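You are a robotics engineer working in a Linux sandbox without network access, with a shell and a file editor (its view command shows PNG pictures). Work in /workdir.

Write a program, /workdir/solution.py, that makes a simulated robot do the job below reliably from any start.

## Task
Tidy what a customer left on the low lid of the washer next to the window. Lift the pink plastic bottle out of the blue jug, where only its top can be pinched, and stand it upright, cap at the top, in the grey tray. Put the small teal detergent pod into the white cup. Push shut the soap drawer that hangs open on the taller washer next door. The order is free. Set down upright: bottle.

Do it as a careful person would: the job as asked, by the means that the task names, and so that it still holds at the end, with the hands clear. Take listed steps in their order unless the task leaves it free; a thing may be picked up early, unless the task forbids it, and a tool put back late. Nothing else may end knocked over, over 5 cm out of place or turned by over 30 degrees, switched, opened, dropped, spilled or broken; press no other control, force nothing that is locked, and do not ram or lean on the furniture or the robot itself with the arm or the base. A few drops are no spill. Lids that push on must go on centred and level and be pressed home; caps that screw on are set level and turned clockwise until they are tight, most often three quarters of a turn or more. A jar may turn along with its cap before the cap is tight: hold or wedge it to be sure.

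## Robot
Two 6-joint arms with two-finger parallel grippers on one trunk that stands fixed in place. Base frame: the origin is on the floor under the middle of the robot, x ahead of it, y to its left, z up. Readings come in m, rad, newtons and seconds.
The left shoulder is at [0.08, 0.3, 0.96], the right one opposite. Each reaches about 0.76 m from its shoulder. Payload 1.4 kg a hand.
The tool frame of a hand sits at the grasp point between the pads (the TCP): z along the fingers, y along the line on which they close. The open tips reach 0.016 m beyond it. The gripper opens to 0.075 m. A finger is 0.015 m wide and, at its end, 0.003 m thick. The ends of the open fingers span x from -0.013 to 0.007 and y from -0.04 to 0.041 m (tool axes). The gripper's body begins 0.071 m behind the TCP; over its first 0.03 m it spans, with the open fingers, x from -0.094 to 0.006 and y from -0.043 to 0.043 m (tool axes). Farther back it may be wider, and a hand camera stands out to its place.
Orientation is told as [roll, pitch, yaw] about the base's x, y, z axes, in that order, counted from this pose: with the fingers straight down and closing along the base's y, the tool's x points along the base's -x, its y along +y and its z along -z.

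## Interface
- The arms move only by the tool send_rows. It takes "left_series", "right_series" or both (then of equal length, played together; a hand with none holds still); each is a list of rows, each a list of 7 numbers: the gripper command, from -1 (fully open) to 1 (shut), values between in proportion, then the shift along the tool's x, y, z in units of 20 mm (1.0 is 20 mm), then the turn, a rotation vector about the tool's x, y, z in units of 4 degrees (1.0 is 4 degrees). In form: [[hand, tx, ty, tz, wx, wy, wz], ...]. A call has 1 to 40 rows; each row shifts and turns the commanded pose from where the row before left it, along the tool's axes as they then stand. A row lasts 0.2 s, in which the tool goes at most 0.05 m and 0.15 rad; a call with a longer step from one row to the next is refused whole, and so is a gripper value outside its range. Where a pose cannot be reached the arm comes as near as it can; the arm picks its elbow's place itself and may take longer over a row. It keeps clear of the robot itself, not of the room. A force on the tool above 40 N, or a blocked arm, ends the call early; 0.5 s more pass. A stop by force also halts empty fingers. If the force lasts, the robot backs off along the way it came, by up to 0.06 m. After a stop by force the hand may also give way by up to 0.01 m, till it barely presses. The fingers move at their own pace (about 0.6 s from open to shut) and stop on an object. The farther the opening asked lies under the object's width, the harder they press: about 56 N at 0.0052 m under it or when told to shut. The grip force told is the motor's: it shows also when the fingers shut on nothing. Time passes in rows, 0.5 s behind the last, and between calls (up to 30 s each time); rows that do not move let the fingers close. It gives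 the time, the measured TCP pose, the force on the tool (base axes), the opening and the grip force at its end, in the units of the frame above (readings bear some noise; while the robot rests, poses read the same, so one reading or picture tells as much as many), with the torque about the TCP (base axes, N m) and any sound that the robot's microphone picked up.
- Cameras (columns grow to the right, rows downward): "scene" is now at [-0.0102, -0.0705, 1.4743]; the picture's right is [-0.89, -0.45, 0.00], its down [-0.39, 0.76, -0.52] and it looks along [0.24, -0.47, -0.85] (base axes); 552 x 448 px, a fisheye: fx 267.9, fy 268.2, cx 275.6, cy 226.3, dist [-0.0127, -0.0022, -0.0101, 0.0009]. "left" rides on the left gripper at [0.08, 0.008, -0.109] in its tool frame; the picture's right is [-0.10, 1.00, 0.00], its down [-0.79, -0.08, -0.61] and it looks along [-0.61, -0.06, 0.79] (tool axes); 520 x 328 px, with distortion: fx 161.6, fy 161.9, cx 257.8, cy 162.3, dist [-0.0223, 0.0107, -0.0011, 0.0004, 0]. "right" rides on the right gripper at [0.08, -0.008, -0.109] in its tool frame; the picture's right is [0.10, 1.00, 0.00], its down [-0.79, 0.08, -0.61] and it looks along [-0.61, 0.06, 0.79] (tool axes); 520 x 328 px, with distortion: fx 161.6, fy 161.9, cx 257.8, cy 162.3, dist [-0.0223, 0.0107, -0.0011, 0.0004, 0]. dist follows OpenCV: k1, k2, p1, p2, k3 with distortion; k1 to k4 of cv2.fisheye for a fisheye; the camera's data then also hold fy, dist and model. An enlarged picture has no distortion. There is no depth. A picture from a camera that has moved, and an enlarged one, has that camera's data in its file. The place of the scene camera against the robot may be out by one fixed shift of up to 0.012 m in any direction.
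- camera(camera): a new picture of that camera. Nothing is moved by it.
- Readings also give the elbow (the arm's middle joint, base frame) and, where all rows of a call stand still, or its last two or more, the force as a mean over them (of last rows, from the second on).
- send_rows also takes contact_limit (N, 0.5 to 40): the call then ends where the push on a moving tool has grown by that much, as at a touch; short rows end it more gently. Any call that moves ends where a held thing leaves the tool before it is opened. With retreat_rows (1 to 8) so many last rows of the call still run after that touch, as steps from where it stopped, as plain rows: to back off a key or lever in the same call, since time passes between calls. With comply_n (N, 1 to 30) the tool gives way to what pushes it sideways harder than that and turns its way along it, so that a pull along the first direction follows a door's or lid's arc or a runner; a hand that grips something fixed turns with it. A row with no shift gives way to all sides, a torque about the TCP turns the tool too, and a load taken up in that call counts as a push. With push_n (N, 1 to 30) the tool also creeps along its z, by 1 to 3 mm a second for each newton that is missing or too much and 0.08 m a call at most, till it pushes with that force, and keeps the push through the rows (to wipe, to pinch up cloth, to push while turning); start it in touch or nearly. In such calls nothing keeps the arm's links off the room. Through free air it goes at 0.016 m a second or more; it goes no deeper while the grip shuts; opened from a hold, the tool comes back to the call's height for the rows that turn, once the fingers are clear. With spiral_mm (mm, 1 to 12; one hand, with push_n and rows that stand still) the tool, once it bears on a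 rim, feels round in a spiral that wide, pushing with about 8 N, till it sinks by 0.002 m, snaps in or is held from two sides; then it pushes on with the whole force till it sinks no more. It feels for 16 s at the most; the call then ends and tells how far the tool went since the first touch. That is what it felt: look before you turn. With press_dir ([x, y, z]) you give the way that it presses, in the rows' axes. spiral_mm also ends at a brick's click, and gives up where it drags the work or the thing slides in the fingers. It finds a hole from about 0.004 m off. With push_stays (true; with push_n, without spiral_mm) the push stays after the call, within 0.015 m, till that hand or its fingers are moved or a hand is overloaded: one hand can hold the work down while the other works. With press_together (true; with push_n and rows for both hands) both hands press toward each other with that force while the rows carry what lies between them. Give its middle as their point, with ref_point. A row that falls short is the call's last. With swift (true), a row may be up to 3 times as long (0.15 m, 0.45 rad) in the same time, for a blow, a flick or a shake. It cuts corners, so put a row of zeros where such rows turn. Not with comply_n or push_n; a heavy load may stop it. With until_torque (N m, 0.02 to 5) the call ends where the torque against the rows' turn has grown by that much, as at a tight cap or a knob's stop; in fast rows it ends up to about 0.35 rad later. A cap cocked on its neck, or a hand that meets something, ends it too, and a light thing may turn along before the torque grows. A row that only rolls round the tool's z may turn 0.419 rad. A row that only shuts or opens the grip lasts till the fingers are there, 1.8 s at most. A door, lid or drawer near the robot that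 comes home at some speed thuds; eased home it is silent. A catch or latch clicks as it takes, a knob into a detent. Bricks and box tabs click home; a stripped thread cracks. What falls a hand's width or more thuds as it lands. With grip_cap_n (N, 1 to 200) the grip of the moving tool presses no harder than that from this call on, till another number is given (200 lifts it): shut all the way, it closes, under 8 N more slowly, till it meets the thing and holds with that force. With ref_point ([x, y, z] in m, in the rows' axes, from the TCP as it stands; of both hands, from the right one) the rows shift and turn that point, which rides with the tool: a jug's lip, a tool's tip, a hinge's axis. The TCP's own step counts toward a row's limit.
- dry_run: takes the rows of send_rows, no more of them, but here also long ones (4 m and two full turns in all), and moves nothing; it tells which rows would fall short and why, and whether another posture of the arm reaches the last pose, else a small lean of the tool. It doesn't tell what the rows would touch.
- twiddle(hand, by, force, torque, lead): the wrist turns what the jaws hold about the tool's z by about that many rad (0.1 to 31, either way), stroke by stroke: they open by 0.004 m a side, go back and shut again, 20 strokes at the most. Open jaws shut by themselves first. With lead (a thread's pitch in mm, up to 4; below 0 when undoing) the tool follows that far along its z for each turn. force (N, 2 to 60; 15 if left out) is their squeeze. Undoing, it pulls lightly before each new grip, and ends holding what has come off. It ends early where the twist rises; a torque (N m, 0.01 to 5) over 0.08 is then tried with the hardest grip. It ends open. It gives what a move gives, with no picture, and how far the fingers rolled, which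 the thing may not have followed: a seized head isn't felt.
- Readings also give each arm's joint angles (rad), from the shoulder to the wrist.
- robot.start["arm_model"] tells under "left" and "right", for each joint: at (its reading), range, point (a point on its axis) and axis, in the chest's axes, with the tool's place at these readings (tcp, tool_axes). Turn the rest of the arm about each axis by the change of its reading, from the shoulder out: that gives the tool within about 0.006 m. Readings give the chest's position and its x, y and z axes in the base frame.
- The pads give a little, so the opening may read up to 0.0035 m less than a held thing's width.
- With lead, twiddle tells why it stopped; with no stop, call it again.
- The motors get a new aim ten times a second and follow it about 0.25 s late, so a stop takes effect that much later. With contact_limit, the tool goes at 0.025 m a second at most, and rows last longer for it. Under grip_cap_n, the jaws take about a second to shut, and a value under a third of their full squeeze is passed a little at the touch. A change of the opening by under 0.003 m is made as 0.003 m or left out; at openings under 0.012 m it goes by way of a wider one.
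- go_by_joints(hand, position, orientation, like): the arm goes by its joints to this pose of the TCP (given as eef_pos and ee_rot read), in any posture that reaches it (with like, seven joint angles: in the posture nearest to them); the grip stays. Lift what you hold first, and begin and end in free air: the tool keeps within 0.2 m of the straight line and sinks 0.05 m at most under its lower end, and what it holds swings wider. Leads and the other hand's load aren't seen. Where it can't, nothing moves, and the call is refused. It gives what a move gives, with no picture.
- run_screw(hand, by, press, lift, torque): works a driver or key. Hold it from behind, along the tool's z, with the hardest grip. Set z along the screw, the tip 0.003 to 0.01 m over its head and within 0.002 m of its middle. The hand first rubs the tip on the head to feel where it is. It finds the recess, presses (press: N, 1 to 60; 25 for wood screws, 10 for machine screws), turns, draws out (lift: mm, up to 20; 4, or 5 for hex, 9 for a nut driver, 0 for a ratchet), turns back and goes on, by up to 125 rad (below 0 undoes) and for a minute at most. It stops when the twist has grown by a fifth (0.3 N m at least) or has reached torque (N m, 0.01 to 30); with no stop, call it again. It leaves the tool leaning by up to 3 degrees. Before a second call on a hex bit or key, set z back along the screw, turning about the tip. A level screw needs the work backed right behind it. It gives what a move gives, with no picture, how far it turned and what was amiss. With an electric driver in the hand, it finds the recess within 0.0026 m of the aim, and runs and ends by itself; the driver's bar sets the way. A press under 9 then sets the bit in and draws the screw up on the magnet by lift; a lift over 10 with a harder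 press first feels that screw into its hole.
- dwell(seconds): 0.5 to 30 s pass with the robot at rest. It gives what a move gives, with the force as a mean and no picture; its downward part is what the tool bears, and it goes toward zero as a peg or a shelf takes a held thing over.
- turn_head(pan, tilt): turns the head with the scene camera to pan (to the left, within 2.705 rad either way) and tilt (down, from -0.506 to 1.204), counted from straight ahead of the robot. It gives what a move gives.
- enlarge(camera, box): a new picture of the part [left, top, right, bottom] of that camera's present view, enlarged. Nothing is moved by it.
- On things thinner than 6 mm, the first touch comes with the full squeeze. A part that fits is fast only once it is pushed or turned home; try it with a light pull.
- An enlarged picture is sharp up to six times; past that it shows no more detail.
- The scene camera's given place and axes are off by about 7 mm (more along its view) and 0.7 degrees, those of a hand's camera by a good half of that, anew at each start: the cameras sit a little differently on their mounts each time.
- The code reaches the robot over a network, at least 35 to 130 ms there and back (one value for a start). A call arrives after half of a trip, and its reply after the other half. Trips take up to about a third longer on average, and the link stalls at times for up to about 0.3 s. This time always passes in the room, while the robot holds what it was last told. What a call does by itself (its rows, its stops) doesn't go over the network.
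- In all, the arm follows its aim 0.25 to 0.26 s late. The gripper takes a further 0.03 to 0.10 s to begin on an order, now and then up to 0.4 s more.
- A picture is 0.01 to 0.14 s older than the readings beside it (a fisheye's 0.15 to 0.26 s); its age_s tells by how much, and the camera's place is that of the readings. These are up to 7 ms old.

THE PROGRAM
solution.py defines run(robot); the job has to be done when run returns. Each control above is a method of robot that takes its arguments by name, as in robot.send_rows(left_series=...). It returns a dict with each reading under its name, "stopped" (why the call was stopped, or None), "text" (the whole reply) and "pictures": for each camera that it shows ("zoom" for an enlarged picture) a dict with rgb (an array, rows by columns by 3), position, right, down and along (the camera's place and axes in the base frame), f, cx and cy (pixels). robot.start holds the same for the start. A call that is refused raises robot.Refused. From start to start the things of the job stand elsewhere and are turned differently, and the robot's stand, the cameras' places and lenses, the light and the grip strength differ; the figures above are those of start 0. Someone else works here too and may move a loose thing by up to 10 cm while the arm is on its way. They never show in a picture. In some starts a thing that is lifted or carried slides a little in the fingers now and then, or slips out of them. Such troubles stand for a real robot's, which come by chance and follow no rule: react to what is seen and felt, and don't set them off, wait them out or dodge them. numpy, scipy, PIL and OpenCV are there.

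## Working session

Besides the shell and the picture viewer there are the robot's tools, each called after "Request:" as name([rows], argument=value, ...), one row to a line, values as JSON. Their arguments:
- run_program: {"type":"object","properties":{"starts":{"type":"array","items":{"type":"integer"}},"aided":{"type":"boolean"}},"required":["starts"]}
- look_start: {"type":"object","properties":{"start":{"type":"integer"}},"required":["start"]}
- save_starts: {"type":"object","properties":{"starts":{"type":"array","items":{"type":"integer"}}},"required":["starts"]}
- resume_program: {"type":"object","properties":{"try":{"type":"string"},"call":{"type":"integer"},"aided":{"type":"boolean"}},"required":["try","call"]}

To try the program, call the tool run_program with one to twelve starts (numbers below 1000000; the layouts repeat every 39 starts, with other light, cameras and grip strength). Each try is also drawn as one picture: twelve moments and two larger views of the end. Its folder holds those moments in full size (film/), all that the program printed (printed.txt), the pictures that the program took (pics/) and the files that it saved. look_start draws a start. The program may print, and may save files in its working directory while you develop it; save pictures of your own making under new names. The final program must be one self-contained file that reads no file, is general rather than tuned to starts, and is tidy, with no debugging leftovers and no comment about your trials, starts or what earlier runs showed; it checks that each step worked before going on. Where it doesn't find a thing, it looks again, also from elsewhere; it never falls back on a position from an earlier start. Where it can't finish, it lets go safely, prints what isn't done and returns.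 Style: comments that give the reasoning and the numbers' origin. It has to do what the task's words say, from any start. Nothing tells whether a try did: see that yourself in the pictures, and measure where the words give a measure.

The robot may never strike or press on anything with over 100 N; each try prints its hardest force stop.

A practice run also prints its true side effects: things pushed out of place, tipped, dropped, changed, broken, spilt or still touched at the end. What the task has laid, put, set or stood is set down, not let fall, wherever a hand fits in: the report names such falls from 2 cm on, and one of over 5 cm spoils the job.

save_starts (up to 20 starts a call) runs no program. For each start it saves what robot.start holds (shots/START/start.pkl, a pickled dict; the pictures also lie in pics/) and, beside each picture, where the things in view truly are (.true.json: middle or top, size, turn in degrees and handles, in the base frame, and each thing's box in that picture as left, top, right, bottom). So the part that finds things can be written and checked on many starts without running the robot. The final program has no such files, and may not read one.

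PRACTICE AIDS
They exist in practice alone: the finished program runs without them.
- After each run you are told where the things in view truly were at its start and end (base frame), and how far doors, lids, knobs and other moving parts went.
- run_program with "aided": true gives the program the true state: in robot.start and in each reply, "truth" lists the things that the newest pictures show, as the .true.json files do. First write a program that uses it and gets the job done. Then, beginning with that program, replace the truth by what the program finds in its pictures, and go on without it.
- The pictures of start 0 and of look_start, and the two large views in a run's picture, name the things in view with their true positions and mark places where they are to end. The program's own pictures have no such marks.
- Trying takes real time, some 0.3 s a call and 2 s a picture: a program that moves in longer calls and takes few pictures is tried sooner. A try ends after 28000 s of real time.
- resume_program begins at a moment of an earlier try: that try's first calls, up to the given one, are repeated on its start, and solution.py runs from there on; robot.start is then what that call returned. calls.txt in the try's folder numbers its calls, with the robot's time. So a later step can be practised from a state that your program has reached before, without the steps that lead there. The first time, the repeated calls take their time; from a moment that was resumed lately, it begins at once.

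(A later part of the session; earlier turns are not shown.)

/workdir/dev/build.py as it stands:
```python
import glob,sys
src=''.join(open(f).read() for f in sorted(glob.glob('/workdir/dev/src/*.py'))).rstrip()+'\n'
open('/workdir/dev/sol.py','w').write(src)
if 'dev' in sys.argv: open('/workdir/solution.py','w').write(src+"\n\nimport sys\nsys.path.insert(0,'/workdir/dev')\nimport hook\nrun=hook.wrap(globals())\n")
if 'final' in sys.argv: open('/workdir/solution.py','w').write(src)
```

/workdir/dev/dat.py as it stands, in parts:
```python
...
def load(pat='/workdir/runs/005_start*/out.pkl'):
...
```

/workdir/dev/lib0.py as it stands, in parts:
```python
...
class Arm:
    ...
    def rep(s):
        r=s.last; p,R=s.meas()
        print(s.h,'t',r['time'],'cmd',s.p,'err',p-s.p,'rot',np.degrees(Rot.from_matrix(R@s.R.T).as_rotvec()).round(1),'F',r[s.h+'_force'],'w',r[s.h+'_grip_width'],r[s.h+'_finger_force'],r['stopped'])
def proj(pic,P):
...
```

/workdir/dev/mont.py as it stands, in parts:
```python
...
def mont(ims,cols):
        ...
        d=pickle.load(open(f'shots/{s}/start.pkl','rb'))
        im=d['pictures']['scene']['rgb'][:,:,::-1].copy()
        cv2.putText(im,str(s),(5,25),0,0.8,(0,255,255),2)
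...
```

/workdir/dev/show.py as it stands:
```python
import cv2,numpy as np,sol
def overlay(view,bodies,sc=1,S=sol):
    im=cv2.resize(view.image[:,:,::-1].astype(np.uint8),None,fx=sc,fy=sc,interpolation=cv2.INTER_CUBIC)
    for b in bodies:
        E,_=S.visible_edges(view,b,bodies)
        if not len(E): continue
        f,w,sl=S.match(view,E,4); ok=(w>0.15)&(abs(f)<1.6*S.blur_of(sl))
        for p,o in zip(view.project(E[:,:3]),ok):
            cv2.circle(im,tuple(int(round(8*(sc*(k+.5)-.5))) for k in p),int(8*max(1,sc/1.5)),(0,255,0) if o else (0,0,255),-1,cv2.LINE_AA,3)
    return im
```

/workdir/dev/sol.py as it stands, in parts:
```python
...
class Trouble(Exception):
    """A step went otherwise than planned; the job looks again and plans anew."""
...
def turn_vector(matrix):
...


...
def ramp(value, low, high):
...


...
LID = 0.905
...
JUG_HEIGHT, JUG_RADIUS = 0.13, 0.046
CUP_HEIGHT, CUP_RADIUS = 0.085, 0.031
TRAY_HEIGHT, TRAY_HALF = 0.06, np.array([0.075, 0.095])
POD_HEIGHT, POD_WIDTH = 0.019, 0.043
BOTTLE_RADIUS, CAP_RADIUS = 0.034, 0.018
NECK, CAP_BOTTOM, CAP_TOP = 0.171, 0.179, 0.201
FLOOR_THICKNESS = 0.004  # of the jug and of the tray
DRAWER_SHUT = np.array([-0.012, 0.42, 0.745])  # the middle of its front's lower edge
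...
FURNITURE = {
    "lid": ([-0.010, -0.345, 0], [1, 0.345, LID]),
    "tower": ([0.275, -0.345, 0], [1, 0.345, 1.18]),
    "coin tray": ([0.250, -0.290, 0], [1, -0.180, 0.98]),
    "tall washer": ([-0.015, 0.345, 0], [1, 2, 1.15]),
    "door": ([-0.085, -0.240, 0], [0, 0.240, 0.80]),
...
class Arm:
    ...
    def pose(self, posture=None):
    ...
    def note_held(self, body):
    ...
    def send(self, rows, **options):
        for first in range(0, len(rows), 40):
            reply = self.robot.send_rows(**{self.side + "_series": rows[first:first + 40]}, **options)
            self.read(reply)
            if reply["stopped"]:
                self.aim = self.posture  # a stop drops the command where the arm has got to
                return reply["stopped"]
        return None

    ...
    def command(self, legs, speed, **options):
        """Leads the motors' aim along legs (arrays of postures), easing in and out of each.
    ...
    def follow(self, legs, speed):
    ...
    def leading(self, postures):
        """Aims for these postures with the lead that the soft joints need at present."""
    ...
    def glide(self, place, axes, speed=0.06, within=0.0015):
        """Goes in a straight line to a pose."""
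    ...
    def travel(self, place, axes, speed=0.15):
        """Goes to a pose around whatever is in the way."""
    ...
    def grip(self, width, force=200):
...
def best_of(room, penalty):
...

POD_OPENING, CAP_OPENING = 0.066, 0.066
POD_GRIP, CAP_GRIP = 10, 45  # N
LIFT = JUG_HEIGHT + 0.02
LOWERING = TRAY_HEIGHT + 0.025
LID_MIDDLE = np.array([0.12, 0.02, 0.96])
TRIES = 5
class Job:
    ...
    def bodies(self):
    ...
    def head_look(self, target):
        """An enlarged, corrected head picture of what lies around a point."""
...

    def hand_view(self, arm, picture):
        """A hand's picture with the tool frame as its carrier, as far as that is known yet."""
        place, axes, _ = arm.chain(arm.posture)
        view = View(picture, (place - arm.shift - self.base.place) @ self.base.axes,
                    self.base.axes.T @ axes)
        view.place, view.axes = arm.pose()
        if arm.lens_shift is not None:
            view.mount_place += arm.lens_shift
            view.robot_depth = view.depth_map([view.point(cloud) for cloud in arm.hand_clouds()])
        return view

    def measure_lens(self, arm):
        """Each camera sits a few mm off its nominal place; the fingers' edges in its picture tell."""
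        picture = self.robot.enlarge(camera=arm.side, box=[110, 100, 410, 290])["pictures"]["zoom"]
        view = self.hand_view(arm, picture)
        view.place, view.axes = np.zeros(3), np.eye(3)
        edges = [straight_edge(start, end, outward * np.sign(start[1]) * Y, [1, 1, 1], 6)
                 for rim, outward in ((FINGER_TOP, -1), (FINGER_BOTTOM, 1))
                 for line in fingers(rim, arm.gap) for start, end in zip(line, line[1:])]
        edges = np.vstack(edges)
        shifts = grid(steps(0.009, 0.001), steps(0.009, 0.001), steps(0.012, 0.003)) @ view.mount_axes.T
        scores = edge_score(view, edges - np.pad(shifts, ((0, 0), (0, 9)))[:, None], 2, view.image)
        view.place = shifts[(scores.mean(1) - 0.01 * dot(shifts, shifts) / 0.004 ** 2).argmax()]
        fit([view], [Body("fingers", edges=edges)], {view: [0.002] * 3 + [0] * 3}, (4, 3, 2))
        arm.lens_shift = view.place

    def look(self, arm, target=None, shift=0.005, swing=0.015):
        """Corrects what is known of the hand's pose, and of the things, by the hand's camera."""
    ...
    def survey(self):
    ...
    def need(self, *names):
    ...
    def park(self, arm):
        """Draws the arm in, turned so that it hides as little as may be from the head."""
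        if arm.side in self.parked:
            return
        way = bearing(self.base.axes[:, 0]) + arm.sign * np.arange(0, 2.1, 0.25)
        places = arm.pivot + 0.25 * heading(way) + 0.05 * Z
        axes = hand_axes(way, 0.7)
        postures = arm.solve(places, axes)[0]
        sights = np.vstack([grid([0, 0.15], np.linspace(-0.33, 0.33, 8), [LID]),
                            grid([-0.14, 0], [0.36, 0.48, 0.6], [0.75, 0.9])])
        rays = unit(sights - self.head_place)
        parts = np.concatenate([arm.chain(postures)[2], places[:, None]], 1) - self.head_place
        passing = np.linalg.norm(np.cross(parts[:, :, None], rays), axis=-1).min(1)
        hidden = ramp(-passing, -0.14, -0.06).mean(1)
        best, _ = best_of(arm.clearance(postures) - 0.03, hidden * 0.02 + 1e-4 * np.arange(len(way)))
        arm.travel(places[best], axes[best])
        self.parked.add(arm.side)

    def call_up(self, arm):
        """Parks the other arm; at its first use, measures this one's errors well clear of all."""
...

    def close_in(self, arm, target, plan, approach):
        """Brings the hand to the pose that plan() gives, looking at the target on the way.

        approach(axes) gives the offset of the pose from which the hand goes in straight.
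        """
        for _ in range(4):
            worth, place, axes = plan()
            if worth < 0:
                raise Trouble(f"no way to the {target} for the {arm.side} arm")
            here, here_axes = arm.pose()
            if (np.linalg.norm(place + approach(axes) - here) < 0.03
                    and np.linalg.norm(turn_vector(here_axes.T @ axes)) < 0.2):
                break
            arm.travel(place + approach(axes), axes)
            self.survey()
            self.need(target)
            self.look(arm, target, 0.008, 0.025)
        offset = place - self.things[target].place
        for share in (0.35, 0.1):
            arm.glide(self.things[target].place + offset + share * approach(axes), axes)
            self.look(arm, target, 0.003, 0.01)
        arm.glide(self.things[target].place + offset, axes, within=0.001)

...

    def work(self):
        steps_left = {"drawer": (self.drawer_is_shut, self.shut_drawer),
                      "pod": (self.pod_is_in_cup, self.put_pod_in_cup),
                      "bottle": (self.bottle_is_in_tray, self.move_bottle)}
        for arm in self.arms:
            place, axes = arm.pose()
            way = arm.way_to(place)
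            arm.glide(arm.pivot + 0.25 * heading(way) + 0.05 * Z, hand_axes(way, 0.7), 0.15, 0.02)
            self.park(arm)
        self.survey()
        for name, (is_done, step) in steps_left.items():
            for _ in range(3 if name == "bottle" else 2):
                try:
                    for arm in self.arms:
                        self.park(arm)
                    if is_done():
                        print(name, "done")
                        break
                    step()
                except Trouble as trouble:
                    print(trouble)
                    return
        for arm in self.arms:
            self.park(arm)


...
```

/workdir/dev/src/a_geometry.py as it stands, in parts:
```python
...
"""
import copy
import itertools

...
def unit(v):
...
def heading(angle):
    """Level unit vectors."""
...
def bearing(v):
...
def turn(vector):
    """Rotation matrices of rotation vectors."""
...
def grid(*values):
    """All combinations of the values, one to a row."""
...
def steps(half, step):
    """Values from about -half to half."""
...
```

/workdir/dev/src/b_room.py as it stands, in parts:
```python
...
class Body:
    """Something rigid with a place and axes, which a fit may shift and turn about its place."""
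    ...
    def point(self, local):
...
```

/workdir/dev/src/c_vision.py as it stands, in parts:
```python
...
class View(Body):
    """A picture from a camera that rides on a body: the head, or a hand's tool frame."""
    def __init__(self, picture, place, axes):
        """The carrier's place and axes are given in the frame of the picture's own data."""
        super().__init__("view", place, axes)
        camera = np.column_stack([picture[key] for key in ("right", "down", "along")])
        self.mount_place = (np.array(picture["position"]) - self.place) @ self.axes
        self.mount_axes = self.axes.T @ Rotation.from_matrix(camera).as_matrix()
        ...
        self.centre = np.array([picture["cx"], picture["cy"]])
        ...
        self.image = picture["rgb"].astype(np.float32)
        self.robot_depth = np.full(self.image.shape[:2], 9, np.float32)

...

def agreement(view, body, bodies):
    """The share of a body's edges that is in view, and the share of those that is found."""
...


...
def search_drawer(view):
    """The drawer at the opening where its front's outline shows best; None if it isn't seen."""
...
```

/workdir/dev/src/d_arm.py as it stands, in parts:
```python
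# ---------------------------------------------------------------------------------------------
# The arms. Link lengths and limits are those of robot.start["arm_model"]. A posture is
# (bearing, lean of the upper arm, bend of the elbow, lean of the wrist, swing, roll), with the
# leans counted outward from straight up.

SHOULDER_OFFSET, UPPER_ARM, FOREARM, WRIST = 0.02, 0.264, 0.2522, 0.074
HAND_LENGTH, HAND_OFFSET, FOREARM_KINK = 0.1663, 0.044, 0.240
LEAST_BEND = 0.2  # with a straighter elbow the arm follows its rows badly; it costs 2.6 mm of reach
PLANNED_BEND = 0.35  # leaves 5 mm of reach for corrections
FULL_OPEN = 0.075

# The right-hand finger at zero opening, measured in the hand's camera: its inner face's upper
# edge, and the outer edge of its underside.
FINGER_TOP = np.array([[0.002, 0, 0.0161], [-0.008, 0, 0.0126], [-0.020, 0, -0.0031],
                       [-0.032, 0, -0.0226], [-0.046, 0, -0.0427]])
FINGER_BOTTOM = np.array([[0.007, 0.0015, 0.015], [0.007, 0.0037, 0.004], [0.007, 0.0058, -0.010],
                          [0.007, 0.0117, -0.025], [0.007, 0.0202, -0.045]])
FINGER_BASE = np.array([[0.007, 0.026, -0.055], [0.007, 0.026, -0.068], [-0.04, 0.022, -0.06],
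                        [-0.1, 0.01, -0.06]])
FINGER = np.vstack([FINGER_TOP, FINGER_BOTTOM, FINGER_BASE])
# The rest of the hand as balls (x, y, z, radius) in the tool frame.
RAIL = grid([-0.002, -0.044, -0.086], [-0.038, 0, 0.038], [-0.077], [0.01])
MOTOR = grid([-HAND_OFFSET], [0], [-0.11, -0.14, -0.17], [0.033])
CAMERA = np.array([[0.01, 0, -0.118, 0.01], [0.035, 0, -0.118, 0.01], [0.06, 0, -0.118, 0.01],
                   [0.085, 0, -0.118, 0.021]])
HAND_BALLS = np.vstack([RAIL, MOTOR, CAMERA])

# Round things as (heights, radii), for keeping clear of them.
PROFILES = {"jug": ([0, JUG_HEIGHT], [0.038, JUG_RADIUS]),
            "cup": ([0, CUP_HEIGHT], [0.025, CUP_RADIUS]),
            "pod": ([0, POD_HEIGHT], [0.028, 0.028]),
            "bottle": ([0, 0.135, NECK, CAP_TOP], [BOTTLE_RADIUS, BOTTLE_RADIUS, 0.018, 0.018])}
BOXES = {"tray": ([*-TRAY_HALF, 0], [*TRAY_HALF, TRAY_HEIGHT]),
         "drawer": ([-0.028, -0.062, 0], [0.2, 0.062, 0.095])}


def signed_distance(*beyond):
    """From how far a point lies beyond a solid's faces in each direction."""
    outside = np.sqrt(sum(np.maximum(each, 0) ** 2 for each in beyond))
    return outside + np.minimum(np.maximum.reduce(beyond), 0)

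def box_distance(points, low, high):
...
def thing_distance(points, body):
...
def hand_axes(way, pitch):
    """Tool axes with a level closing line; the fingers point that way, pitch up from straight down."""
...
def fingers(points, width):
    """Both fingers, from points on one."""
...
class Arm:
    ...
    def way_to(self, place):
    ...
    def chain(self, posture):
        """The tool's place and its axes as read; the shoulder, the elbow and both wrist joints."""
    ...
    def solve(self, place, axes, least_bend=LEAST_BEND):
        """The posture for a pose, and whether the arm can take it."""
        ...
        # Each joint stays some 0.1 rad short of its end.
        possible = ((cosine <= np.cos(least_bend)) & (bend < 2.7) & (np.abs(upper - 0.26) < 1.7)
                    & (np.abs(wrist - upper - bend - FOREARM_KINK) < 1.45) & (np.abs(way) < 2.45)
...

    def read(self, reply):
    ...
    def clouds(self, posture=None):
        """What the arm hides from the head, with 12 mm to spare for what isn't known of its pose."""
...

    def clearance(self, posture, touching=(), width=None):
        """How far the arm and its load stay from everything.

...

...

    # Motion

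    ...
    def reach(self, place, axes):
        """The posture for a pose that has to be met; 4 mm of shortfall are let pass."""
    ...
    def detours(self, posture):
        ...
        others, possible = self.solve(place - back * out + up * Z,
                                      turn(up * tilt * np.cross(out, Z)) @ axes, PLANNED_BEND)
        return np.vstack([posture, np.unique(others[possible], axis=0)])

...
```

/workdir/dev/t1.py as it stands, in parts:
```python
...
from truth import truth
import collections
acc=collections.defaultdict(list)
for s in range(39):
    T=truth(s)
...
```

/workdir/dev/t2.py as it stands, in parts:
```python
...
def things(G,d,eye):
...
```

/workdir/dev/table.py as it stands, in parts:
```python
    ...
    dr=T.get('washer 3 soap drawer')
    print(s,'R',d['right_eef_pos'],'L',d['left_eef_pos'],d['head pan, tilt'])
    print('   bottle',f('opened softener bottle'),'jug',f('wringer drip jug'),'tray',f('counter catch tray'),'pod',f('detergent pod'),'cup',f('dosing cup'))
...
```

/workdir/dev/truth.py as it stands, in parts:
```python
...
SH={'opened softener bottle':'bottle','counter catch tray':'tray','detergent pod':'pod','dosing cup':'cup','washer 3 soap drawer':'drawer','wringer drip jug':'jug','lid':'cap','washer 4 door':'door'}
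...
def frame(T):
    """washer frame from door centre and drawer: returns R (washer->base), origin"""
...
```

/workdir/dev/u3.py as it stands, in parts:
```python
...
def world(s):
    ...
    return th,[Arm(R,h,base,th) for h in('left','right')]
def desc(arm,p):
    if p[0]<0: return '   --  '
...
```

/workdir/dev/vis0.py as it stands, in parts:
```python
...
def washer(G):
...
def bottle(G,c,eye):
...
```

View /workdir/dev/m.png

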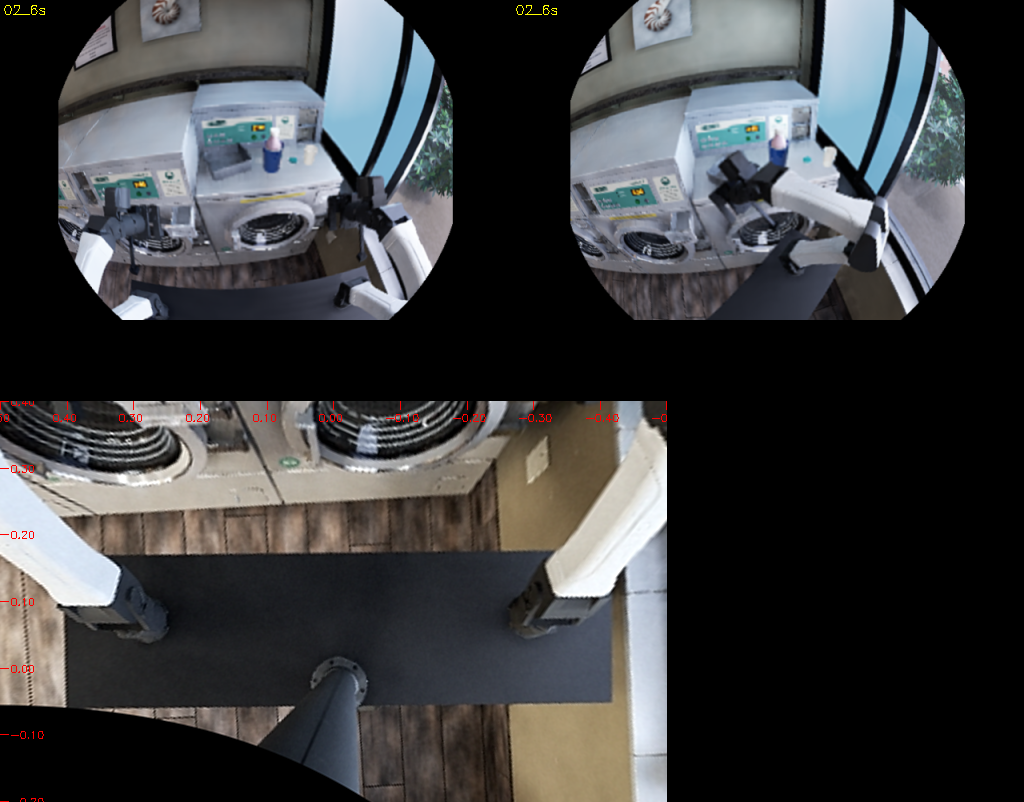

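```bash
cd /workdir/dev; python - <<'EOF'
f='src/d_arm.py'; s=open(f).read()
a=s.index('    def clearance(self'); b=s.index('    # Motion')
s=s[:a]+'''    def clearance(self, posture, touching=(), width=None, empty=False):
        """How far the arm and its load stay from everything.

        What is named as touching may be met by the fingers and the load, not by the rest.
        """
        place, axes, joints = self.chain(posture)
        ends = list(fingers(FINGER, width or max(self.width, self.gap)))
        if self.load and not empty:
            ends.append(np.vstack(self.load.clouds())[::6])
        ends = np.vstack(ends)
        tool = np.vstack([ends, HAND_BALLS[:, :3]]) @ np.swapaxes(axes @ self.twist, -1, -2)
        points = np.concatenate([place[..., None, :] + tool, joints[..., 1:, :]], -2)
        radii = np.r_[np.zeros(len(ends)), HAND_BALLS[:, 3], 0.06, 0.055, 0.05]
        gaps = {name: box_distance(points, *box) for name, box in FURNITURE.items()}
        gaps.update({name: thing_distance(points, body) for name, body in self.things.items()})
        gaps["platform"] = box_distance((points - self.shift - self.base.place) @ self.base.axes,
                                        *PLATFORM)
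        return np.min([(gap - radii)[..., len(ends) * (name in touching):].min(-1)
                       for name, gap in gaps.items()], 0)

    def best_path(self, places, axes, penalty, margin=ENOUGH_ROOM, **contact):
        """Of many paths (option, pose along it), the one with most room, less its penalty.

        Room is the least of the clearance, a margin given, and what reach is left to spare.
        """
        places, axes = np.broadcast_arrays(places[..., None], axes)
        places = places[..., 0]
        postures, possible = self.solve(places, axes)
        bend = postures[..., 2].min(-1)
        spare = (UPPER_ARM + FOREARM) * (np.cos(LEAST_BEND / 2) - np.cos(bend / 2))
        limit = np.minimum(np.minimum(margin, ENOUGH_ROOM), 0.003 + 2.5 * spare)
        hope = np.where(possible.all(-1), limit - penalty, -np.inf)
        best = Path(-np.inf, None, None, None)
        # Clearance takes long to work out, so the most hopeful options come first.
        for batch in np.array_split(np.argsort(-hope), len(hope) // 60 + 1):
            if hope[batch[0]] <= best.worth:
                break
            room = self.clearance(postures[batch], **contact).min(-1)
            worth = np.where(room > 0.003, np.minimum(hope[batch], room - penalty[batch]), -np.inf)
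            if worth.max() > best.worth:
                index = batch[worth.argmax()]
                best = Path(worth.max(), index, places[index], axes[index])
        return best

'''+s[b:]
s=s.replace('''PLANNED_BEND = 0.35  # leaves 5 mm of reach for corrections
FULL_OPEN = 0.075
''','''FULL_OPEN = 0.075
PLATFORM = ([-0.06, -0.41, 0.8], [0.175, 0.41, 0.9])  # what the arms stand on, in the base frame
ENOUGH_ROOM = 0.025  # some five times what a hand is off after a look

Path = collections.namedtuple("Path", "worth option places axes")
''').replace("@ axes, PLANNED_BEND)","@ axes)").replace("(bend < 2.7)","(bend < 2.72)")
open(f,'w').write(s)
f='src/a_geometry.py'; s=open(f).read()
open(f,'w').write(s.replace("import copy\n","import collections\nimport copy\n"))
f='src/e_job.py'; s=open(f).read()
a=s.index('# ------',100)
job=s[a:]
plans='''# ---------------------------------------------------------------------------------------------
# Plans. Each lays out many paths for the hand, from a standoff in to the pose that does the work,
# and takes the best. Penalties are in m of room that an awkward pose is taken to cost.

POD_OPENING, CAP_OPENING = 0.064, 0.06  # 1 cm to spare on each side
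POD_PAD = np.array([0.001, 0, 0.009])  # the fingertips' middle, about 8 mm over their lowest point
CAP_MIDDLE = (CAP_BOTTOM + CAP_TOP) / 2
PUSH_HEIGHT = 0.077  # on the drawer's front: between its handle and its upper edge
LIFT, LOWERING = JUG_HEIGHT + 0.02, TRAY_HEIGHT + 0.025
SHARES = np.array([1, 0.65, 0.35, 0.1, 0])[:, None]  # of the way back from the goal to the standoff


def approach(arm, place, axes, back, rise, tilt):
    """Paths to these poses from back along the fingers and from above.

    Higher up the hand is tilted as if it swung about the shoulder, so it needs no more reach.
    """
    back, rise, tilt = (np.reshape(each, (-1, 1, 1)) * SHARES for each in (back, rise, tilt))
    left = np.cross(Z, heading(arm.way_to(place)))[:, None]
    return place[:, None] - back * axes[:, None, :, 2] + rise * Z, turn(-tilt * left) @ axes[:, None]


def plan_push(arm):
    """The path of shut fingers from 5 cm before the drawer, to touching it, to where it is shut."""
    way, pitch = grid(steps(0.6, 0.1), np.radians(np.arange(40, 86, 5))).T
    front = arm.things["drawer"].point(PUSH_HEIGHT * Z)
    stroke = DRAWER_SHUT[0] - front[0]
    tips = front + np.array([-0.05, -0.02, -0.005, 0, stroke / 2, stroke])[:, None] * X
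    # Near the shoulder the hand has to slant; at the end it must be flat enough to clear the washer.
    flattening = np.maximum(1.25 - pitch, 0)[:, None] * [0, 0, 0, 0, 0.5, 1]
    axes = hand_axes(way[:, None], pitch[:, None] + flattening)
    swing = way - arm.way_to(front)
    without_drawer = copy.copy(arm)
    without_drawer.things = {name: body for name, body in arm.things.items() if name != "drawer"}
    return without_drawer.best_path(
        tips - axes @ FINGER_TOP[0], axes, 0.02 * (way ** 2 + swing ** 2) + 0.01 * (pitch - 1.2) ** 2,
        touching=["tall washer"], width=0.001)


def plan_pod_grasp(arm):
    pod = arm.things["pod"]
    swing, pitch, upright = grid(steps(1.2, 0.07), np.radians(np.arange(9, 55, 3)), [0, 0.5, 1]).T
    way = arm.way_to(pod.place) + swing
    axes = hand_axes(way, pitch)
    place = pod.place + (POD_HEIGHT / 2 + 0.001) * Z - axes @ POD_PAD
    rise = 0.07 * upright
    # The fingers turn the pod square to them as they shut, but the less they have to the better.
    askew = (way - bearing(pod.axes[:, 0]) + np.pi / 4) % (np.pi / 2) - np.pi / 4
    return arm.best_path(*approach(arm, place, axes, 0.09 * (1 - upright), rise, 1.4 * rise),
                         0.03 * askew ** 2 + 0.003 * swing ** 2 + 0.01 * (pitch - 0.6) ** 2,
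                         touching=["pod", "lid"], width=POD_OPENING)


def plan_pod_release(arm, pod_middle):
    """The path that brings the pod's middle (given in the tool frame) into the cup's mouth."""
    cup = arm.things["cup"]
    swing, pitch = grid(steps(0.9, 0.1), np.radians(np.arange(15, 86, 5))).T
    axes = hand_axes(arm.way_to(cup.place) + swing, pitch)
    place = cup.place + (CUP_HEIGHT + 0.012) * Z - axes @ pod_middle
    return arm.best_path(*approach(arm, place, axes, 0.03, 0.02, 0),
                         0.003 * swing ** 2 + 0.01 * (pitch - 0.6) ** 2,
                         touching=["cup"], width=POD_OPENING)


def cap_hold(pitch, depth):
    """The bottle in the tool frame, with its cap's axis this far along the fingers from the TCP."""
    axes = hand_axes(0.0, pitch).T
    # The middle of the finger's face, which narrows toward its tip.
    pad = np.array([np.interp(depth, [-0.004, 0.009], [-0.005, 0]), 0, depth])
    return Body("bottle", pad - CAP_MIDDLE * axes[:, 2], axes)


def upright_pose(hold, foot, way):
    """The hand's pose that stands the held bottle on this foot, with the fingers pointing that way."""
    up = hold.axes[:, 2]
    ahead = unit(np.cross(Y, up))
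    axes = turn(np.asarray(way)[..., None] * Z) @ np.array([ahead, np.cross(up, ahead), up])
    return foot - axes @ hold.place, axes


def plan_upright(arm, hold, feet, margins, rise, swings=steps(0.45, 0.15)):
    """Where, of these feet with their margins, and how the hand best lifts or lowers the bottle.

    The path has the empty hand's way in, and then the foot's way straight up. The top may tilt
    toward the robot meanwhile; 0.25 rad leave the bottle free in the jug's wider mouth.
    """
    index, swing, tilt = grid(np.arange(len(feet)), swings, np.arange(0, 0.26, 0.05)).T
    foot, margin = feet[index.astype(int)], margins[index.astype(int)]
    place, axes = upright_pose(hold, foot, arm.way_to(foot) + swing)
    way_in = approach(arm, place, axes, 0.09, 0, 0)
    raised, tilted = approach(arm, foot, axes, 0, rise, tilt)
    way_up = (raised - tilted @ hold.place)[:, [2, 1, 0]], tilted[:, [2, 1, 0]]
    penalty = 0.01 * swing ** 2 + 0.01 * tilt + 0.05 * np.maximum(0.04 - margin, 0)
    return arm.best_path(*(np.concatenate(pair, 1) for pair in zip(way_in, way_up)), penalty, margin,
                         touching=["bottle"], width=CAP_OPENING, empty=True)


def tray_spots(things):
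    """Places for the bottle's foot in the tray, and the room from there to its walls."""
    local = grid(steps(0.028, 0.007), steps(0.048, 0.008), [FLOOR_THICKNESS])
    margins = (TRAY_HALF - 0.002 - BOTTLE_RADIUS - np.abs(local[:, :2])).min(1)
    return things["tray"].point(local), margins


def handover_spots(things, taker):
    """Free places on the lid, and how much room and reach they leave to the arm that goes on."""
    feet = grid(np.arange(0.04, 0.2, 0.015), steps(0.285, 0.015), [LID])
    margins = np.min([thing_distance(feet + 0.03 * Z, body) - BOTTLE_RADIUS
                      for name, body in things.items() if name != "bottle"], 0)
    margins = np.minimum(margins, 0.76 - np.linalg.norm((feet - taker.pivot)[:, :2], axis=1))
    return feet[margins > 0.01], margins[margins > 0.01]


def plan_bottle(arm, feet, margins):
    """The path to the pinch that serves best both for the lift and for one of these places."""
    foot = arm.things["bottle"].place
    best = Path(-np.inf, None, None, None)
    # Deep in the fingers the cap is held best; their very tips reach 12 mm farther.
    pitch, depth = grid(np.radians(np.arange(54, 115, 4)), [-0.004, 0.002, 0.008]).T
    penalty = 0.004 * (pitch - 1.2) ** 2 + 70 * (depth + 0.004) ** 2
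    for index in np.argsort(penalty):
        hold = cap_hold(pitch[index], depth[index])
        if len(feet) and ENOUGH_ROOM - penalty[index] > best.worth:
            path = plan_upright(arm, hold, foot[None], np.ones(1), LIFT)
            if path.worth - penalty[index] > best.worth:
                worth = min(path.worth, plan_upright(arm, hold, feet, margins, LOWERING).worth)
                best = max(best, path._replace(worth=worth - penalty[index]), key=lambda p: p.worth)
    return best


'''
open('src/e_plan.py','w').write(plans); open('src/f_job.py','w').write(job)
import os; os.remove(f)
s=open('u3.py').read()
s=s[:s.index('def desc')]+'''def desc(arm,p,k=4):
    if p.places is None: return '    --     '
    A=p.axes[k]; return '%2.0f/p%3.0f/s%3.0f'%(p.worth*1e3,np.degrees(np.arccos(-A[2,2])),np.degrees(bearing(np.cross(A[:,1],Z))-arm.way_to(p.places[k])))
if __name__=='__main__':
  for s in range(39):
    th,(L,R)=world(s); t=time.time(); o=[f'{s:2d} push',desc(L,plan_push(L),0),desc(R,plan_push(R),0)]
    th['drawer'].place=DRAWER_SHUT.copy()
    if 'pod' in th: o+=['pod',desc(R,plan_pod_grasp(R))]; th.pop('pod')
    else: o+=['pod     ??     ']
    o+=['cup',desc(R,plan_pod_release(R,POD_PAD)),'bottle']
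    best=-1
    for a in(L,R):
        p=plan_bottle(a,*tray_spots(th)); o+=[desc(a,p)]; best=max(best,p.worth)
        if p.places is not None: o+=['d%.0f'%(1e3*(th['bottle'].point(0.19*Z)-p.places[4])@p.axes[4][:,2])]
    if best<0.012:
        p=plan_bottle(R,*handover_spots(th,L)); o+=['relay',desc(R,p)]
    print(*o,'%.1fs'%(time.time()-t))
'''
open('u3.py','w').write(s)
EOF
python build.py; python u3.py
```

```text
Traceback (most recent call last):
  File "/workdir/dev/u3.py", line 1, in <module>
    import pickle,time,sys,numpy as np,sol
  File "/workdir/dev/sol.py", line 1043, in <module>
    class Job:
  File "/workdir/dev/sol.py", line 1218, in Job
    def back_off(self, arm, distance=STANDOFF):
                                     ^^^^^^^^
NameError: name 'STANDOFF' is not defined
```

```bash
cd /workdir/dev; python - <<'EOF'
f='src/e_plan.py'; s=open(f).read()
s=s.replace("np.array([-0.05, -0.02, -0.005, 0, stroke / 2, stroke])[:, None] * X","np.vstack([-0.05 * SHARES, stroke / 2, stroke]) * X").replace("[0, 0, 0, 0, 0.5, 1]","[0, 0, 0, 0, 0, 0.5, 1]")
s=s.replace("  # of the way back from the goal to the standoff\n","  # of the way back from the goal to the standoff\nGOAL = len(SHARES) - 1\n")
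open(f,'w').write(s)
f='src/f_job.py'; s=open(f).read()
s=s.replace('''POD_OPENING, CAP_OPENING = 0.066, 0.066
''','').replace('''LIFT = JUG_HEIGHT + 0.02
LOWERING = TRAY_HEIGHT + 0.025
''','')
a=s.index('    def close_in'); b=s.index('    def work')
s=s[:a]+'''    def close_in(self, arm, target, plan):
        """Takes the hand along the path that plan() gives to its goal, looking on the way."""
        for attempt in range(4):
            path = plan()
            if path.places is None:
                raise Trouble(f"the {arm.side} arm has no way to the {target}")
            here, axes = arm.pose()
            if (attempt and np.linalg.norm(path.places[0] - here) < 0.03
                    and np.linalg.norm(turn_vector(axes.T @ path.axes[0])) < 0.2):
                break
            arm.travel(path.places[0], path.axes[0])
            # Things may have been moved while the arm was on its way.
            if target != "drawer":
                self.survey()
            self.need(target)
            self.look(arm, target, 0.008, 0.025)
        offsets = path.places - self.things[target].place
        for index in (GOAL - 2, GOAL - 1):
            arm.glide(self.things[target].place + offsets[index], path.axes[index])
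            self.look(arm, target, 0.003, 0.01)
        path = path._replace(places=self.things[target].place + offsets)
        arm.glide(path.places[GOAL], path.axes[GOAL], within=0.001)
        return path

    def take(self, arm, name, force, least, most):
        arm.grip(0, force)
        if not least < arm.gap < most:
            raise Trouble(f"the fingers shut to {arm.gap:.3f} m on the {name}")
        arm.note_held(self.things.pop(name))

    # The three steps

    def drawer_is_shut(self):
        self.things.pop("drawer", None)
        drawer = search_drawer(self.head_look(DRAWER_SHUT + [0, 0.04, 0.12]))
        if drawer is None:
            raise Trouble("not found: drawer")
        self.things["drawer"] = drawer
        return drawer.place[0] > DRAWER_SHUT[0] - 0.004

    def shut_drawer(self):
        arm = max(self.arms, key=lambda arm: plan_push(arm).worth)
        self.call_up(arm)
        arm.grip(0, 20)
        path = self.close_in(arm, "drawer", lambda: plan_push(arm))
        home, axes = path.places[-1], path.axes[-1]
        arm.glide(home - 0.012 * X, axes, 0.04, 0.005)
        arm.command([arm.leading(arm.reach(home + 0.02 * X, axes))], 0.015, contact_limit=28)
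        self.things["drawer"].place = DRAWER_SHUT.copy()
        arm.glide(home - 0.07 * X, axes, 0.08, 0.01)
        self.look(arm)

    def pod_is_in_cup(self):
        self.survey()
        return "pod" not in self.things and self.pod_dropped

    pod_dropped = False

    def put_pod_in_cup(self):
        self.need("pod", "cup")
        arm = max(self.arms, key=lambda arm: min(plan_pod_grasp(arm).worth,
                                                 plan_pod_release(arm, POD_PAD).worth))
        self.call_up(arm)
        arm.grip(POD_OPENING)
        path = self.close_in(arm, "pod", lambda: plan_pod_grasp(arm))
        self.take(arm, "pod", POD_GRIP, 0.03, 0.058)
        arm.glide(path.places[1], path.axes[1], within=0.005)
        self.look(arm)
        middle = arm.load.point(POD_HEIGHT / 2 * Z) * [1, 0, 1]
        path = self.close_in(arm, "cup", lambda: plan_pod_release(arm, middle))
        self.look(arm)
        arm.load = None
        arm.grip(POD_OPENING)
        self.pod_dropped = True
        self.look(arm)
        arm.glide(path.places[0], path.axes[0], within=0.01)
        self.look(arm)

    def bottle_is_in_tray(self):
        self.survey()
        self.need("bottle", "tray")
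        local = (self.things["bottle"].place - self.things["tray"].place) @ self.things["tray"].axes
        return np.all(np.abs(local[:2]) < TRAY_HALF - BOTTLE_RADIUS + 0.005)

    def move_bottle(self):
        options = [(plan_bottle(arm, *tray_spots(self.things)).worth, arm, None) for arm in self.arms]
        if max(option[0] for option in options) < 0.008:
            options += [(plan_bottle(arm, *handover_spots(self.things, other)).worth - 0.012, arm, other)
                        for arm, other in (self.arms, self.arms[::-1])]
        _, arm, taker = max(options, key=lambda option: option[0])
        self.call_up(arm)
        arm.grip(CAP_OPENING)

        def spots():
            return handover_spots(self.things, taker) if taker else tray_spots(self.things)

        path = self.close_in(arm, "bottle", lambda: plan_bottle(arm, *spots()))
        self.take(arm, "bottle", CAP_GRIP, 0.028, 0.042)
        for place, axes in zip(path.places[GOAL + 1:], path.axes[GOAL + 1:]):
            arm.glide(place, axes, 0.06, 0.003)
            self.robot.camera(camera=arm.side)
        self.survey()
        path = plan_upright(arm, arm.load, *spots(), LOWERING)
        arm.travel(path.places[-1], path.axes[-1], 0.1)
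        self.survey()
        for index in (-2, -3):
            arm.glide(path.places[index], path.axes[index], 0.05, 0.002)
        self.look(arm)
        place, axes = path.places[GOAL], path.axes[GOAL]
        arm.glide(place + 0.006 * Z, axes, 0.04, 0.002)
        arm.follow([arm.leading(arm.reach(place - 0.004 * Z, axes))], 0.02)
        self.look(arm)
        self.things["bottle"], arm.load = Body("bottle", place + axes @ arm.load.place), None
        arm.grip(CAP_OPENING)
        arm.glide(path.places[0], path.axes[0], within=0.01)
        self.look(arm, "bottle")

'''+s[b:]
s=s.replace('''        best, _ = best_of(arm.clearance(postures) - 0.03, hidden * 0.02 + 1e-4 * np.arange(len(way)))
''','''        cramped = ramp(-arm.clearance(postures), -0.06, 0)
        best = np.argmin(hidden + cramped + 0.005 * np.arange(len(way)))
''')
open(f,'w').write(s)
EOF
python build.py; python u3.py
```

```text
 0 push 25/p 70/s  5 14/p 75/s-38 pod 24/p 33/s-24 cup 25/p 35/s  0 bottle     --      25/p 70/s  0 d-4 0.4s
 1 push 25/p 70/s -1 13/p 75/s-40 pod     ??      cup 25/p 35/s -0 bottle     --      25/p 70/s -0 d-4 0.3s
 2 push 24/p 55/s  4     --      pod 19/p 45/s-20 cup 25/p 40/s  0 bottle -5/p106/s -0 d8 24/p 94/s  0 d-4 1.4s
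 3 push 25/p 70/s  6 16/p 75/s-31 pod 25/p 39/s  8 cup 23/p 60/s -0 bottle     --      24/p 90/s  0 d-4 0.3s
 4 push 25/p 60/s  4 10/p 75/s-26 pod -4/p 48/s 28 cup 25/p 35/s  0 bottle     --      24/p 90/s  0 d-4 0.5s
 5 push 25/p 60/s  4 16/p 70/s-36 pod 24/p 51/s -4 cup 24/p 50/s  0 bottle -7/p110/s  9 d8 23/p 90/s -0 d-4 1.3s
 6 push 25/p 60/s  4  5/p 70/s-28 pod 24/p 45/s-16 cup 25/p 45/s  0 bottle 17/p102/s -0 d2 24/p 90/s  0 d-4 1.7s
 7 push 22/p 40/s  5 16/p 65/s-35 pod 24/p 45/s 28 cup 22/p 65/s  0 bottle -8/p110/s  0 d8 22/p 94/s  0 d-4 1.1s
 8 push 25/p 65/s  8 16/p 70/s-34 pod -4/p 45/s-20 cup 25/p 35/s -0 bottle     --      24/p 90/s  0 d-4 0.4s
 9 push 25/p 65/s  5 15/p 80/s-24 pod 25/p 33/s 16 cup 21/p 70/s -0 bottle     --      24/p 94/s -0 d-4 0.9s
10 push 24/p 60/s  7 16/p 70/s-36 pod 24/p 33/s 28 cup 23/p 60/s  0 bottle     --      24/p 86/s  0 d-4 0.8s
11 push 23/p 45/s  5 13/p 65/s-29 pod  3/p 51/s -8 cup 24/p 55/s  0 bottle -3/p110/s  0 d8 22/p 94/s  0 d-4 1.5s
12 push 25/p 60/s  0     --      pod  7/p 48/s 32 cup 25/p 40/s  0 bottle 21/p 98/s  0 d-4 12/p 98/s -0 d2 3.0s
13 push 25/p 60/s  3 -6/p 80/s-26 pod 23/p 51/s-32 cup 24/p 55/s  0 bottle 19/p102/s  0 d2 23/p 90/s -0 d-4 2.1s
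14 push 24/p 55/s  6  6/p 70/s-26 pod     ??      cup 25/p 35/s  0 bottle     --      22/p 94/s -0 d-4 0.9s
15 push 24/p 55/s -0 12/p 65/s-33 pod 24/p 33/s-28 cup 24/p 50/s -0 bottle  6/p102/s  0 d8 24/p 90/s  0 d-4 2.4s
16 push 25/p 70/s -6 11/p 75/s-42 pod 24/p 33/s 24 cup 25/p 35/s  0 bottle     --      25/p 70/s -0 d-4 0.2s
17 push 24/p 60/s  9 17/p 70/s-32 pod 24/p 51/s 20 cup 24/p 55/s  0 bottle     --      24/p 90/s -0 d-4 0.5s
18 push 25/p 60/s  5     --      pod 25/p 33/s  8 cup 23/p 60/s -0 bottle     --       4/p110/s  0 d-4 relay 24/p102/s -0 1.5s
19 push 25/p 60/s  6  1/p 75/s-24 pod 24/p 51/s  0 cup 24/p 55/s -0 bottle 23/p 86/s  0 d-4 23/p 94/s  0 d-4 0.6s
20 push 15/p 40/s 27     --      pod 24/p 33/s-24 cup 23/p 60/s -0 bottle 23/p 86/s  0 d-4 24/p 94/s  0 d-4 0.7s
21 push 25/p 60/s  4     --      pod 12/p 54/s 20 cup 25/p 45/s  0 bottle     --      18/p102/s  0 d2 1.6s
22 push 25/p 70/s -1     --      pod 24/p 36/s 24 cup 20/p 75/s  0 bottle     --      23/p 94/s  0 d-4 0.6s
23 push 25/p 70/s  0 13/p 75/s-40 pod 14/p 54/s 20 cup 25/p 35/s  0 bottle     --      25/p 70/s  0 d-4 0.5s
24 push 25/p 70/s -4 12/p 75/s-41 pod 24/p 48/s  0 cup 25/p 35/s -0 bottle     --      25/p 70/s -0 d-4 0.3s
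25 push 25/p 65/s  2 10/p 80/s-27 pod 25/p 39/s 12 cup 24/p 50/s  0 bottle     --      24/p 90/s  0 d-4 0.7s
26 push 20/p 40/s 16     --      pod 25/p 33/s 12 cup 24/p 55/s  0 bottle     --      23/p 90/s -0 d-4 0.7s
27 push 25/p 65/s  4 15/p 75/s-32 pod 25/p 33/s -8 cup 25/p 45/s  0 bottle     --      25/p 82/s -0 d-4 0.3s
28 push 25/p 65/s  3 16/p 75/s-29 pod 24/p 48/s  4 cup 22/p 65/s  0 bottle     --      24/p 94/s  0 d-4 0.7s
29 push 24/p 65/s  9 16/p 70/s-36 pod 24/p 33/s 32 cup 23/p 60/s  0 bottle     --      25/p 82/s -0 d-4 0.5s
30 push 24/p 60/s  6 15/p 70/s-38 pod     ??      cup 25/p 35/s -0 bottle     --      25/p 82/s  0 d-4 0.5s
31 push 25/p 65/s  3     --      pod     ??      cup 23/p 60/s  0 bottle     --      15/p 98/s  0 d-4 1.7s
32 push 25/p 65/s  5 17/p 80/s-25 pod 24/p 39/s-36 cup 22/p 65/s  0 bottle     --      23/p 94/s -0 d-4 1.0s
33 push 24/p 55/s  5     --      pod 25/p 39/s -0 cup 24/p 50/s  0 bottle  6/p106/s  9 d2  2/p106/s -0 d8 relay  4/p110/s -0 3.0s
34 push 25/p 60/s  5 14/p 70/s-41 pod 24/p 48/s-16 cup 25/p 40/s -0 bottle     --      25/p 82/s  0 d-4 0.5s
35 push 16/p 40/s 27  6/p 65/s-23 pod     --      cup 24/p 55/s -0 bottle  5/p106/s -0 d8 22/p 98/s  0 d-4 2.8s
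36 push 25/p 60/s  1 -4/p 85/s-22 pod 24/p 39/s 32 cup 23/p 60/s -0 bottle     --      24/p 94/s  0 d-4 0.4s
37 push 23/p 50/s -2 12/p 65/s-41 pod 10/p 48/s  0 cup 24/p 50/s  0 bottle 22/p 94/s  9 d-4 25/p 86/s  0 d-4 0.6s
38 push 25/p 65/s  5 13/p 75/s-33 pod 25/p 33/s-20 cup 24/p 55/s  0 bottle     --      24/p 90/s -0 d-4 0.5s
```

```bash
cd /workdir/dev; cat > hook.py <<'EOF'
"""dev only: records calls, snapshots of looks and a text log"""
import pickle,copy,time,traceback,numpy as np
from truth import SH,frame
def body_d(b): return (b.name,b.place.copy(),b.axes.copy())
def view_d(v):
    d={k:copy.deepcopy(x) for k,x in v.__dict__.items() if k not in('image','robot_depth')}
    d['image']=v.image.astype(np.uint8); d['robot_depth']=v.robot_depth.astype(np.float16); return d
class Rec:
    def __init__(s,robot,log): s._r=robot; s.start=robot.start; s.Refused=robot.Refused; s.calls=[]; s.log=log; s.T={}; s.note(robot.start); s.t=0; s.last=robot.start
    def note(s,r):
        for t in r.get('truth',[]) or []: s.T[SH.get(t['name'],t['name'])]=t
    def __getattr__(s,name):
        f=getattr(s._r,name)
        def call(**k):
            r=f(**k); s.calls.append((name,k,r)); s.note(r); s.t=r.get('time',s.t)
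            if name in('send_rows','dwell'): s.last=r
            tx=r.get('text','')
            extra=[l for l in tx.split('\n') if l and not l.split(':')[0].startswith(('left_','right_','time','chest','head pan','truth'))] if name in('send_rows','dwell') else []
            if extra: s.log('   text:',' | '.join(extra)[:400])
            return r
        return call
def wrap(G):
    def run(robot):
        np.set_printoptions(precision=4,suppress=True,linewidth=220)
        out=open('log.txt','w'); snaps=[]; st={}
        def log(*a): print('%3d %6.1f'%(len(rec.calls),rec.t),*a,file=out,flush=True)
        rec=Rec(robot,log); F=None
        try: F=frame(rec.T)
        except Exception: pass
        Job,Arm=G['Job'],G['Arm']; saved=[]
        def patch(C,n,mk):
            if hasattr(C,n): f=getattr(C,n); saved.append((C,n,f)); setattr(C,n,mk(f))
        def tw(n):
            if F and n in rec.T and 'centre' in rec.T[n]: return F[0].T@(np.array(rec.T[n]['centre'])-F[1])
        HALF=dict(jug=.065,cup=.0425,tray=.03,pod=.0095,bottle=.0995)
        def report(job,view,tag):
            B=job.bodies(); o=[]
            for b in B+[G['WASHERS']]:
                sh,fo=G['agreement'](view,b,B); t=tw(b.name); e=''
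                if t is not None and b.name in HALF: e=' e'+str(np.round(1e3*(b.point([0,0,HALF[b.name]])-t)).astype(int))
                if b.name=='drawer': e=' open %.0f'%(1e3*(G['DRAWER_SHUT'][0]-b.place[0]))
                if sh>0.02: o.append('%s %.0f/%.0f%s'%(b.name[:4],100*sh,100*fo,e))
            log('#%d'%len(snaps),tag,'; '.join(o))
            snaps.append(dict(tag=tag,view=view_d(view),bodies=[body_d(b) for b in B],held=[a.load.name for a in job.arms if a.load],T=copy.deepcopy(rec.T),F=F,call=len(rec.calls),pre=st.pop('pre',None)))
        def mk_hv(f):
            def g(self,arm,pic):
                v=f(self,arm,pic); st['view']=v; st['pre']=dict(place=v.place.copy(),axes=v.axes.copy(),bodies=[body_d(b) for b in self.bodies()],gap=arm.gap,side=arm.side); return v
            return g
        def mk_look(f):
            def g(self,arm,*a,**k):
                s0,t0=arm.shift.copy(),arm.twist.copy()
                try: return f(self,arm,*a,**k)
                finally:
                    log('look',arm.side,a,'shift',np.round(1e3*arm.shift,1),'d',np.round(1e3*(arm.shift-s0),1),'twist',np.degrees(G['turn_vector'](arm.twist)).round(1),'tcp',arm.pose()[0])
                    report(self,st['view'],arm.side)
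            return g
        def mk_lens(f):
            def g(self,arm):
                f(self,arm); log('lens',arm.side,arm.lens_shift); snaps.append(dict(tag='lens',view=view_d(st['view']),bodies=[],gap=arm.gap,call=len(rec.calls)))
            return g
        def mk_head(f):
            def g(self,*a,**k):
                v=f(self,*a,**k); st['head']=v; st['pre']=dict(bodies=[body_d(b) for b in self.bodies()]); return v
            return g
        def mk_after_head(tag):
            def mk(f):
                def g(self,*a,**k):
                    st.pop('head',None)
                    try: return f(self,*a,**k)
                    finally:
                        if 'head' in st: report(self,st.pop('head'),tag)
                return g
            return mk
        def mk_move(n):
            def mk(f):
                def g(self,*a,**k):
                    c=len(rec.calls); t=time.process_time()
                    try: return f(self,*a,**k)
                    finally:
                        p,A=self.pose(); lead=self.pose(self.aim)[0]-p
                        err=np.round(1e3*(p-a[0]),1) if n in('travel','glide') else ''
                        log(' ',n,self.side,'n%d'%(len(rec.calls)-c),'at',p.round(3),'p%.0f'%np.degrees(np.arccos(-A[2,2])),'b%.2f'%self.posture[2],'err',err,'lead',np.round(1e3*lead).astype(int),'F',self.force.round(0),'gap',self.gap,rec.last.get(self.side+'_finger_force'))
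                return g
            return mk
        patch(Job,'hand_view',mk_hv); patch(Job,'look',mk_look); patch(Job,'measure_lens',mk_lens); patch(Job,'head_look',mk_head)
        patch(Job,'survey',mk_after_head('head')); patch(Job,'drawer_is_shut',mk_after_head('drawer'))
        for n in('travel','glide','grip','press'): patch(Arm,n,mk_move(n))
        def mk_step(n):
            def mk(f):
                def g(self,*a,**k):
                    log('==',n)
                    try: return f(self,*a,**k)
                    except Exception as e: log('!!',repr(e)); raise
                return g
            return mk
        for n in('shut_drawer','put_pod_in_cup','move_bottle','recover','scout'): patch(Job,n,mk_step(n))
        try: RUN(rec)
        except Exception: log(traceback.format_exc()); print(traceback.format_exc()[-600:])
        finally:
            for C,n,f in saved: setattr(C,n,f)
            pickle.dump(snaps,open('snaps.pkl','wb'))
            pickle.dump(dict(start={k:v for k,v in robot.start.items()},calls=[(n,k,{a:b for a,b in r.items() if a!='pictures'}) for n,k,r in rec.calls]),open('calls.pkl','wb'))
    RUN=G['run']
    return run
EOF
cat > snap.py <<'EOF'
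import pickle,glob,sys,cv2,numpy as np,sol
from show import overlay
from mont import mont
def folder(k): return sorted(glob.glob(f'/workdir/runs/{k}*' if '_' in k else f'/workdir/runs/*_start{k}'))[-1]
def mkview(d):
    v=sol.View.__new__(sol.View); v.__dict__.update(d); v.image=d['image'].astype(np.float32); v.robot_depth=d['robot_depth'].astype(np.float32); return v
def mkbodies(l): return [sol.Body(*b) for b in l]
def load(k): return pickle.load(open(folder(k)+'/snaps.pkl','rb'))
if __name__=='__main__':
    cols=int(sys.argv[1]); sc=float(sys.argv[2]); ims=[]
    for a in sys.argv[3:]:
        k,idx=a.split(':'); S=load(k)
        for i in idx.split(','):
            raw=i.endswith('r'); i=int(i.rstrip('r')); s=S[i]; v=mkview(s['view'])
            im=overlay(v,[] if raw else mkbodies(s['bodies'])+[sol.WASHERS],sc)
            if not raw:
                m=cv2.resize((v.robot_depth<8).astype(np.uint8),im.shape[1::-1],interpolation=cv2.INTER_NEAREST); cv2.drawContours(im,cv2.findContours(m,cv2.RETR_LIST,cv2.CHAIN_APPROX_SIMPLE)[0],-1,(0,255,255),1)
            if s['tag']=='head': im=im[int(70*sc):int(440*sc)]
            cv2.putText(im,f'{k}:{i}',(3,14),0,0.5,(0,255,255),1); ims.append(im)
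    cv2.imwrite('/workdir/dev/m.png',mont(ims,cols))
EOF
python build.py dev
```

```text
(no output)
```

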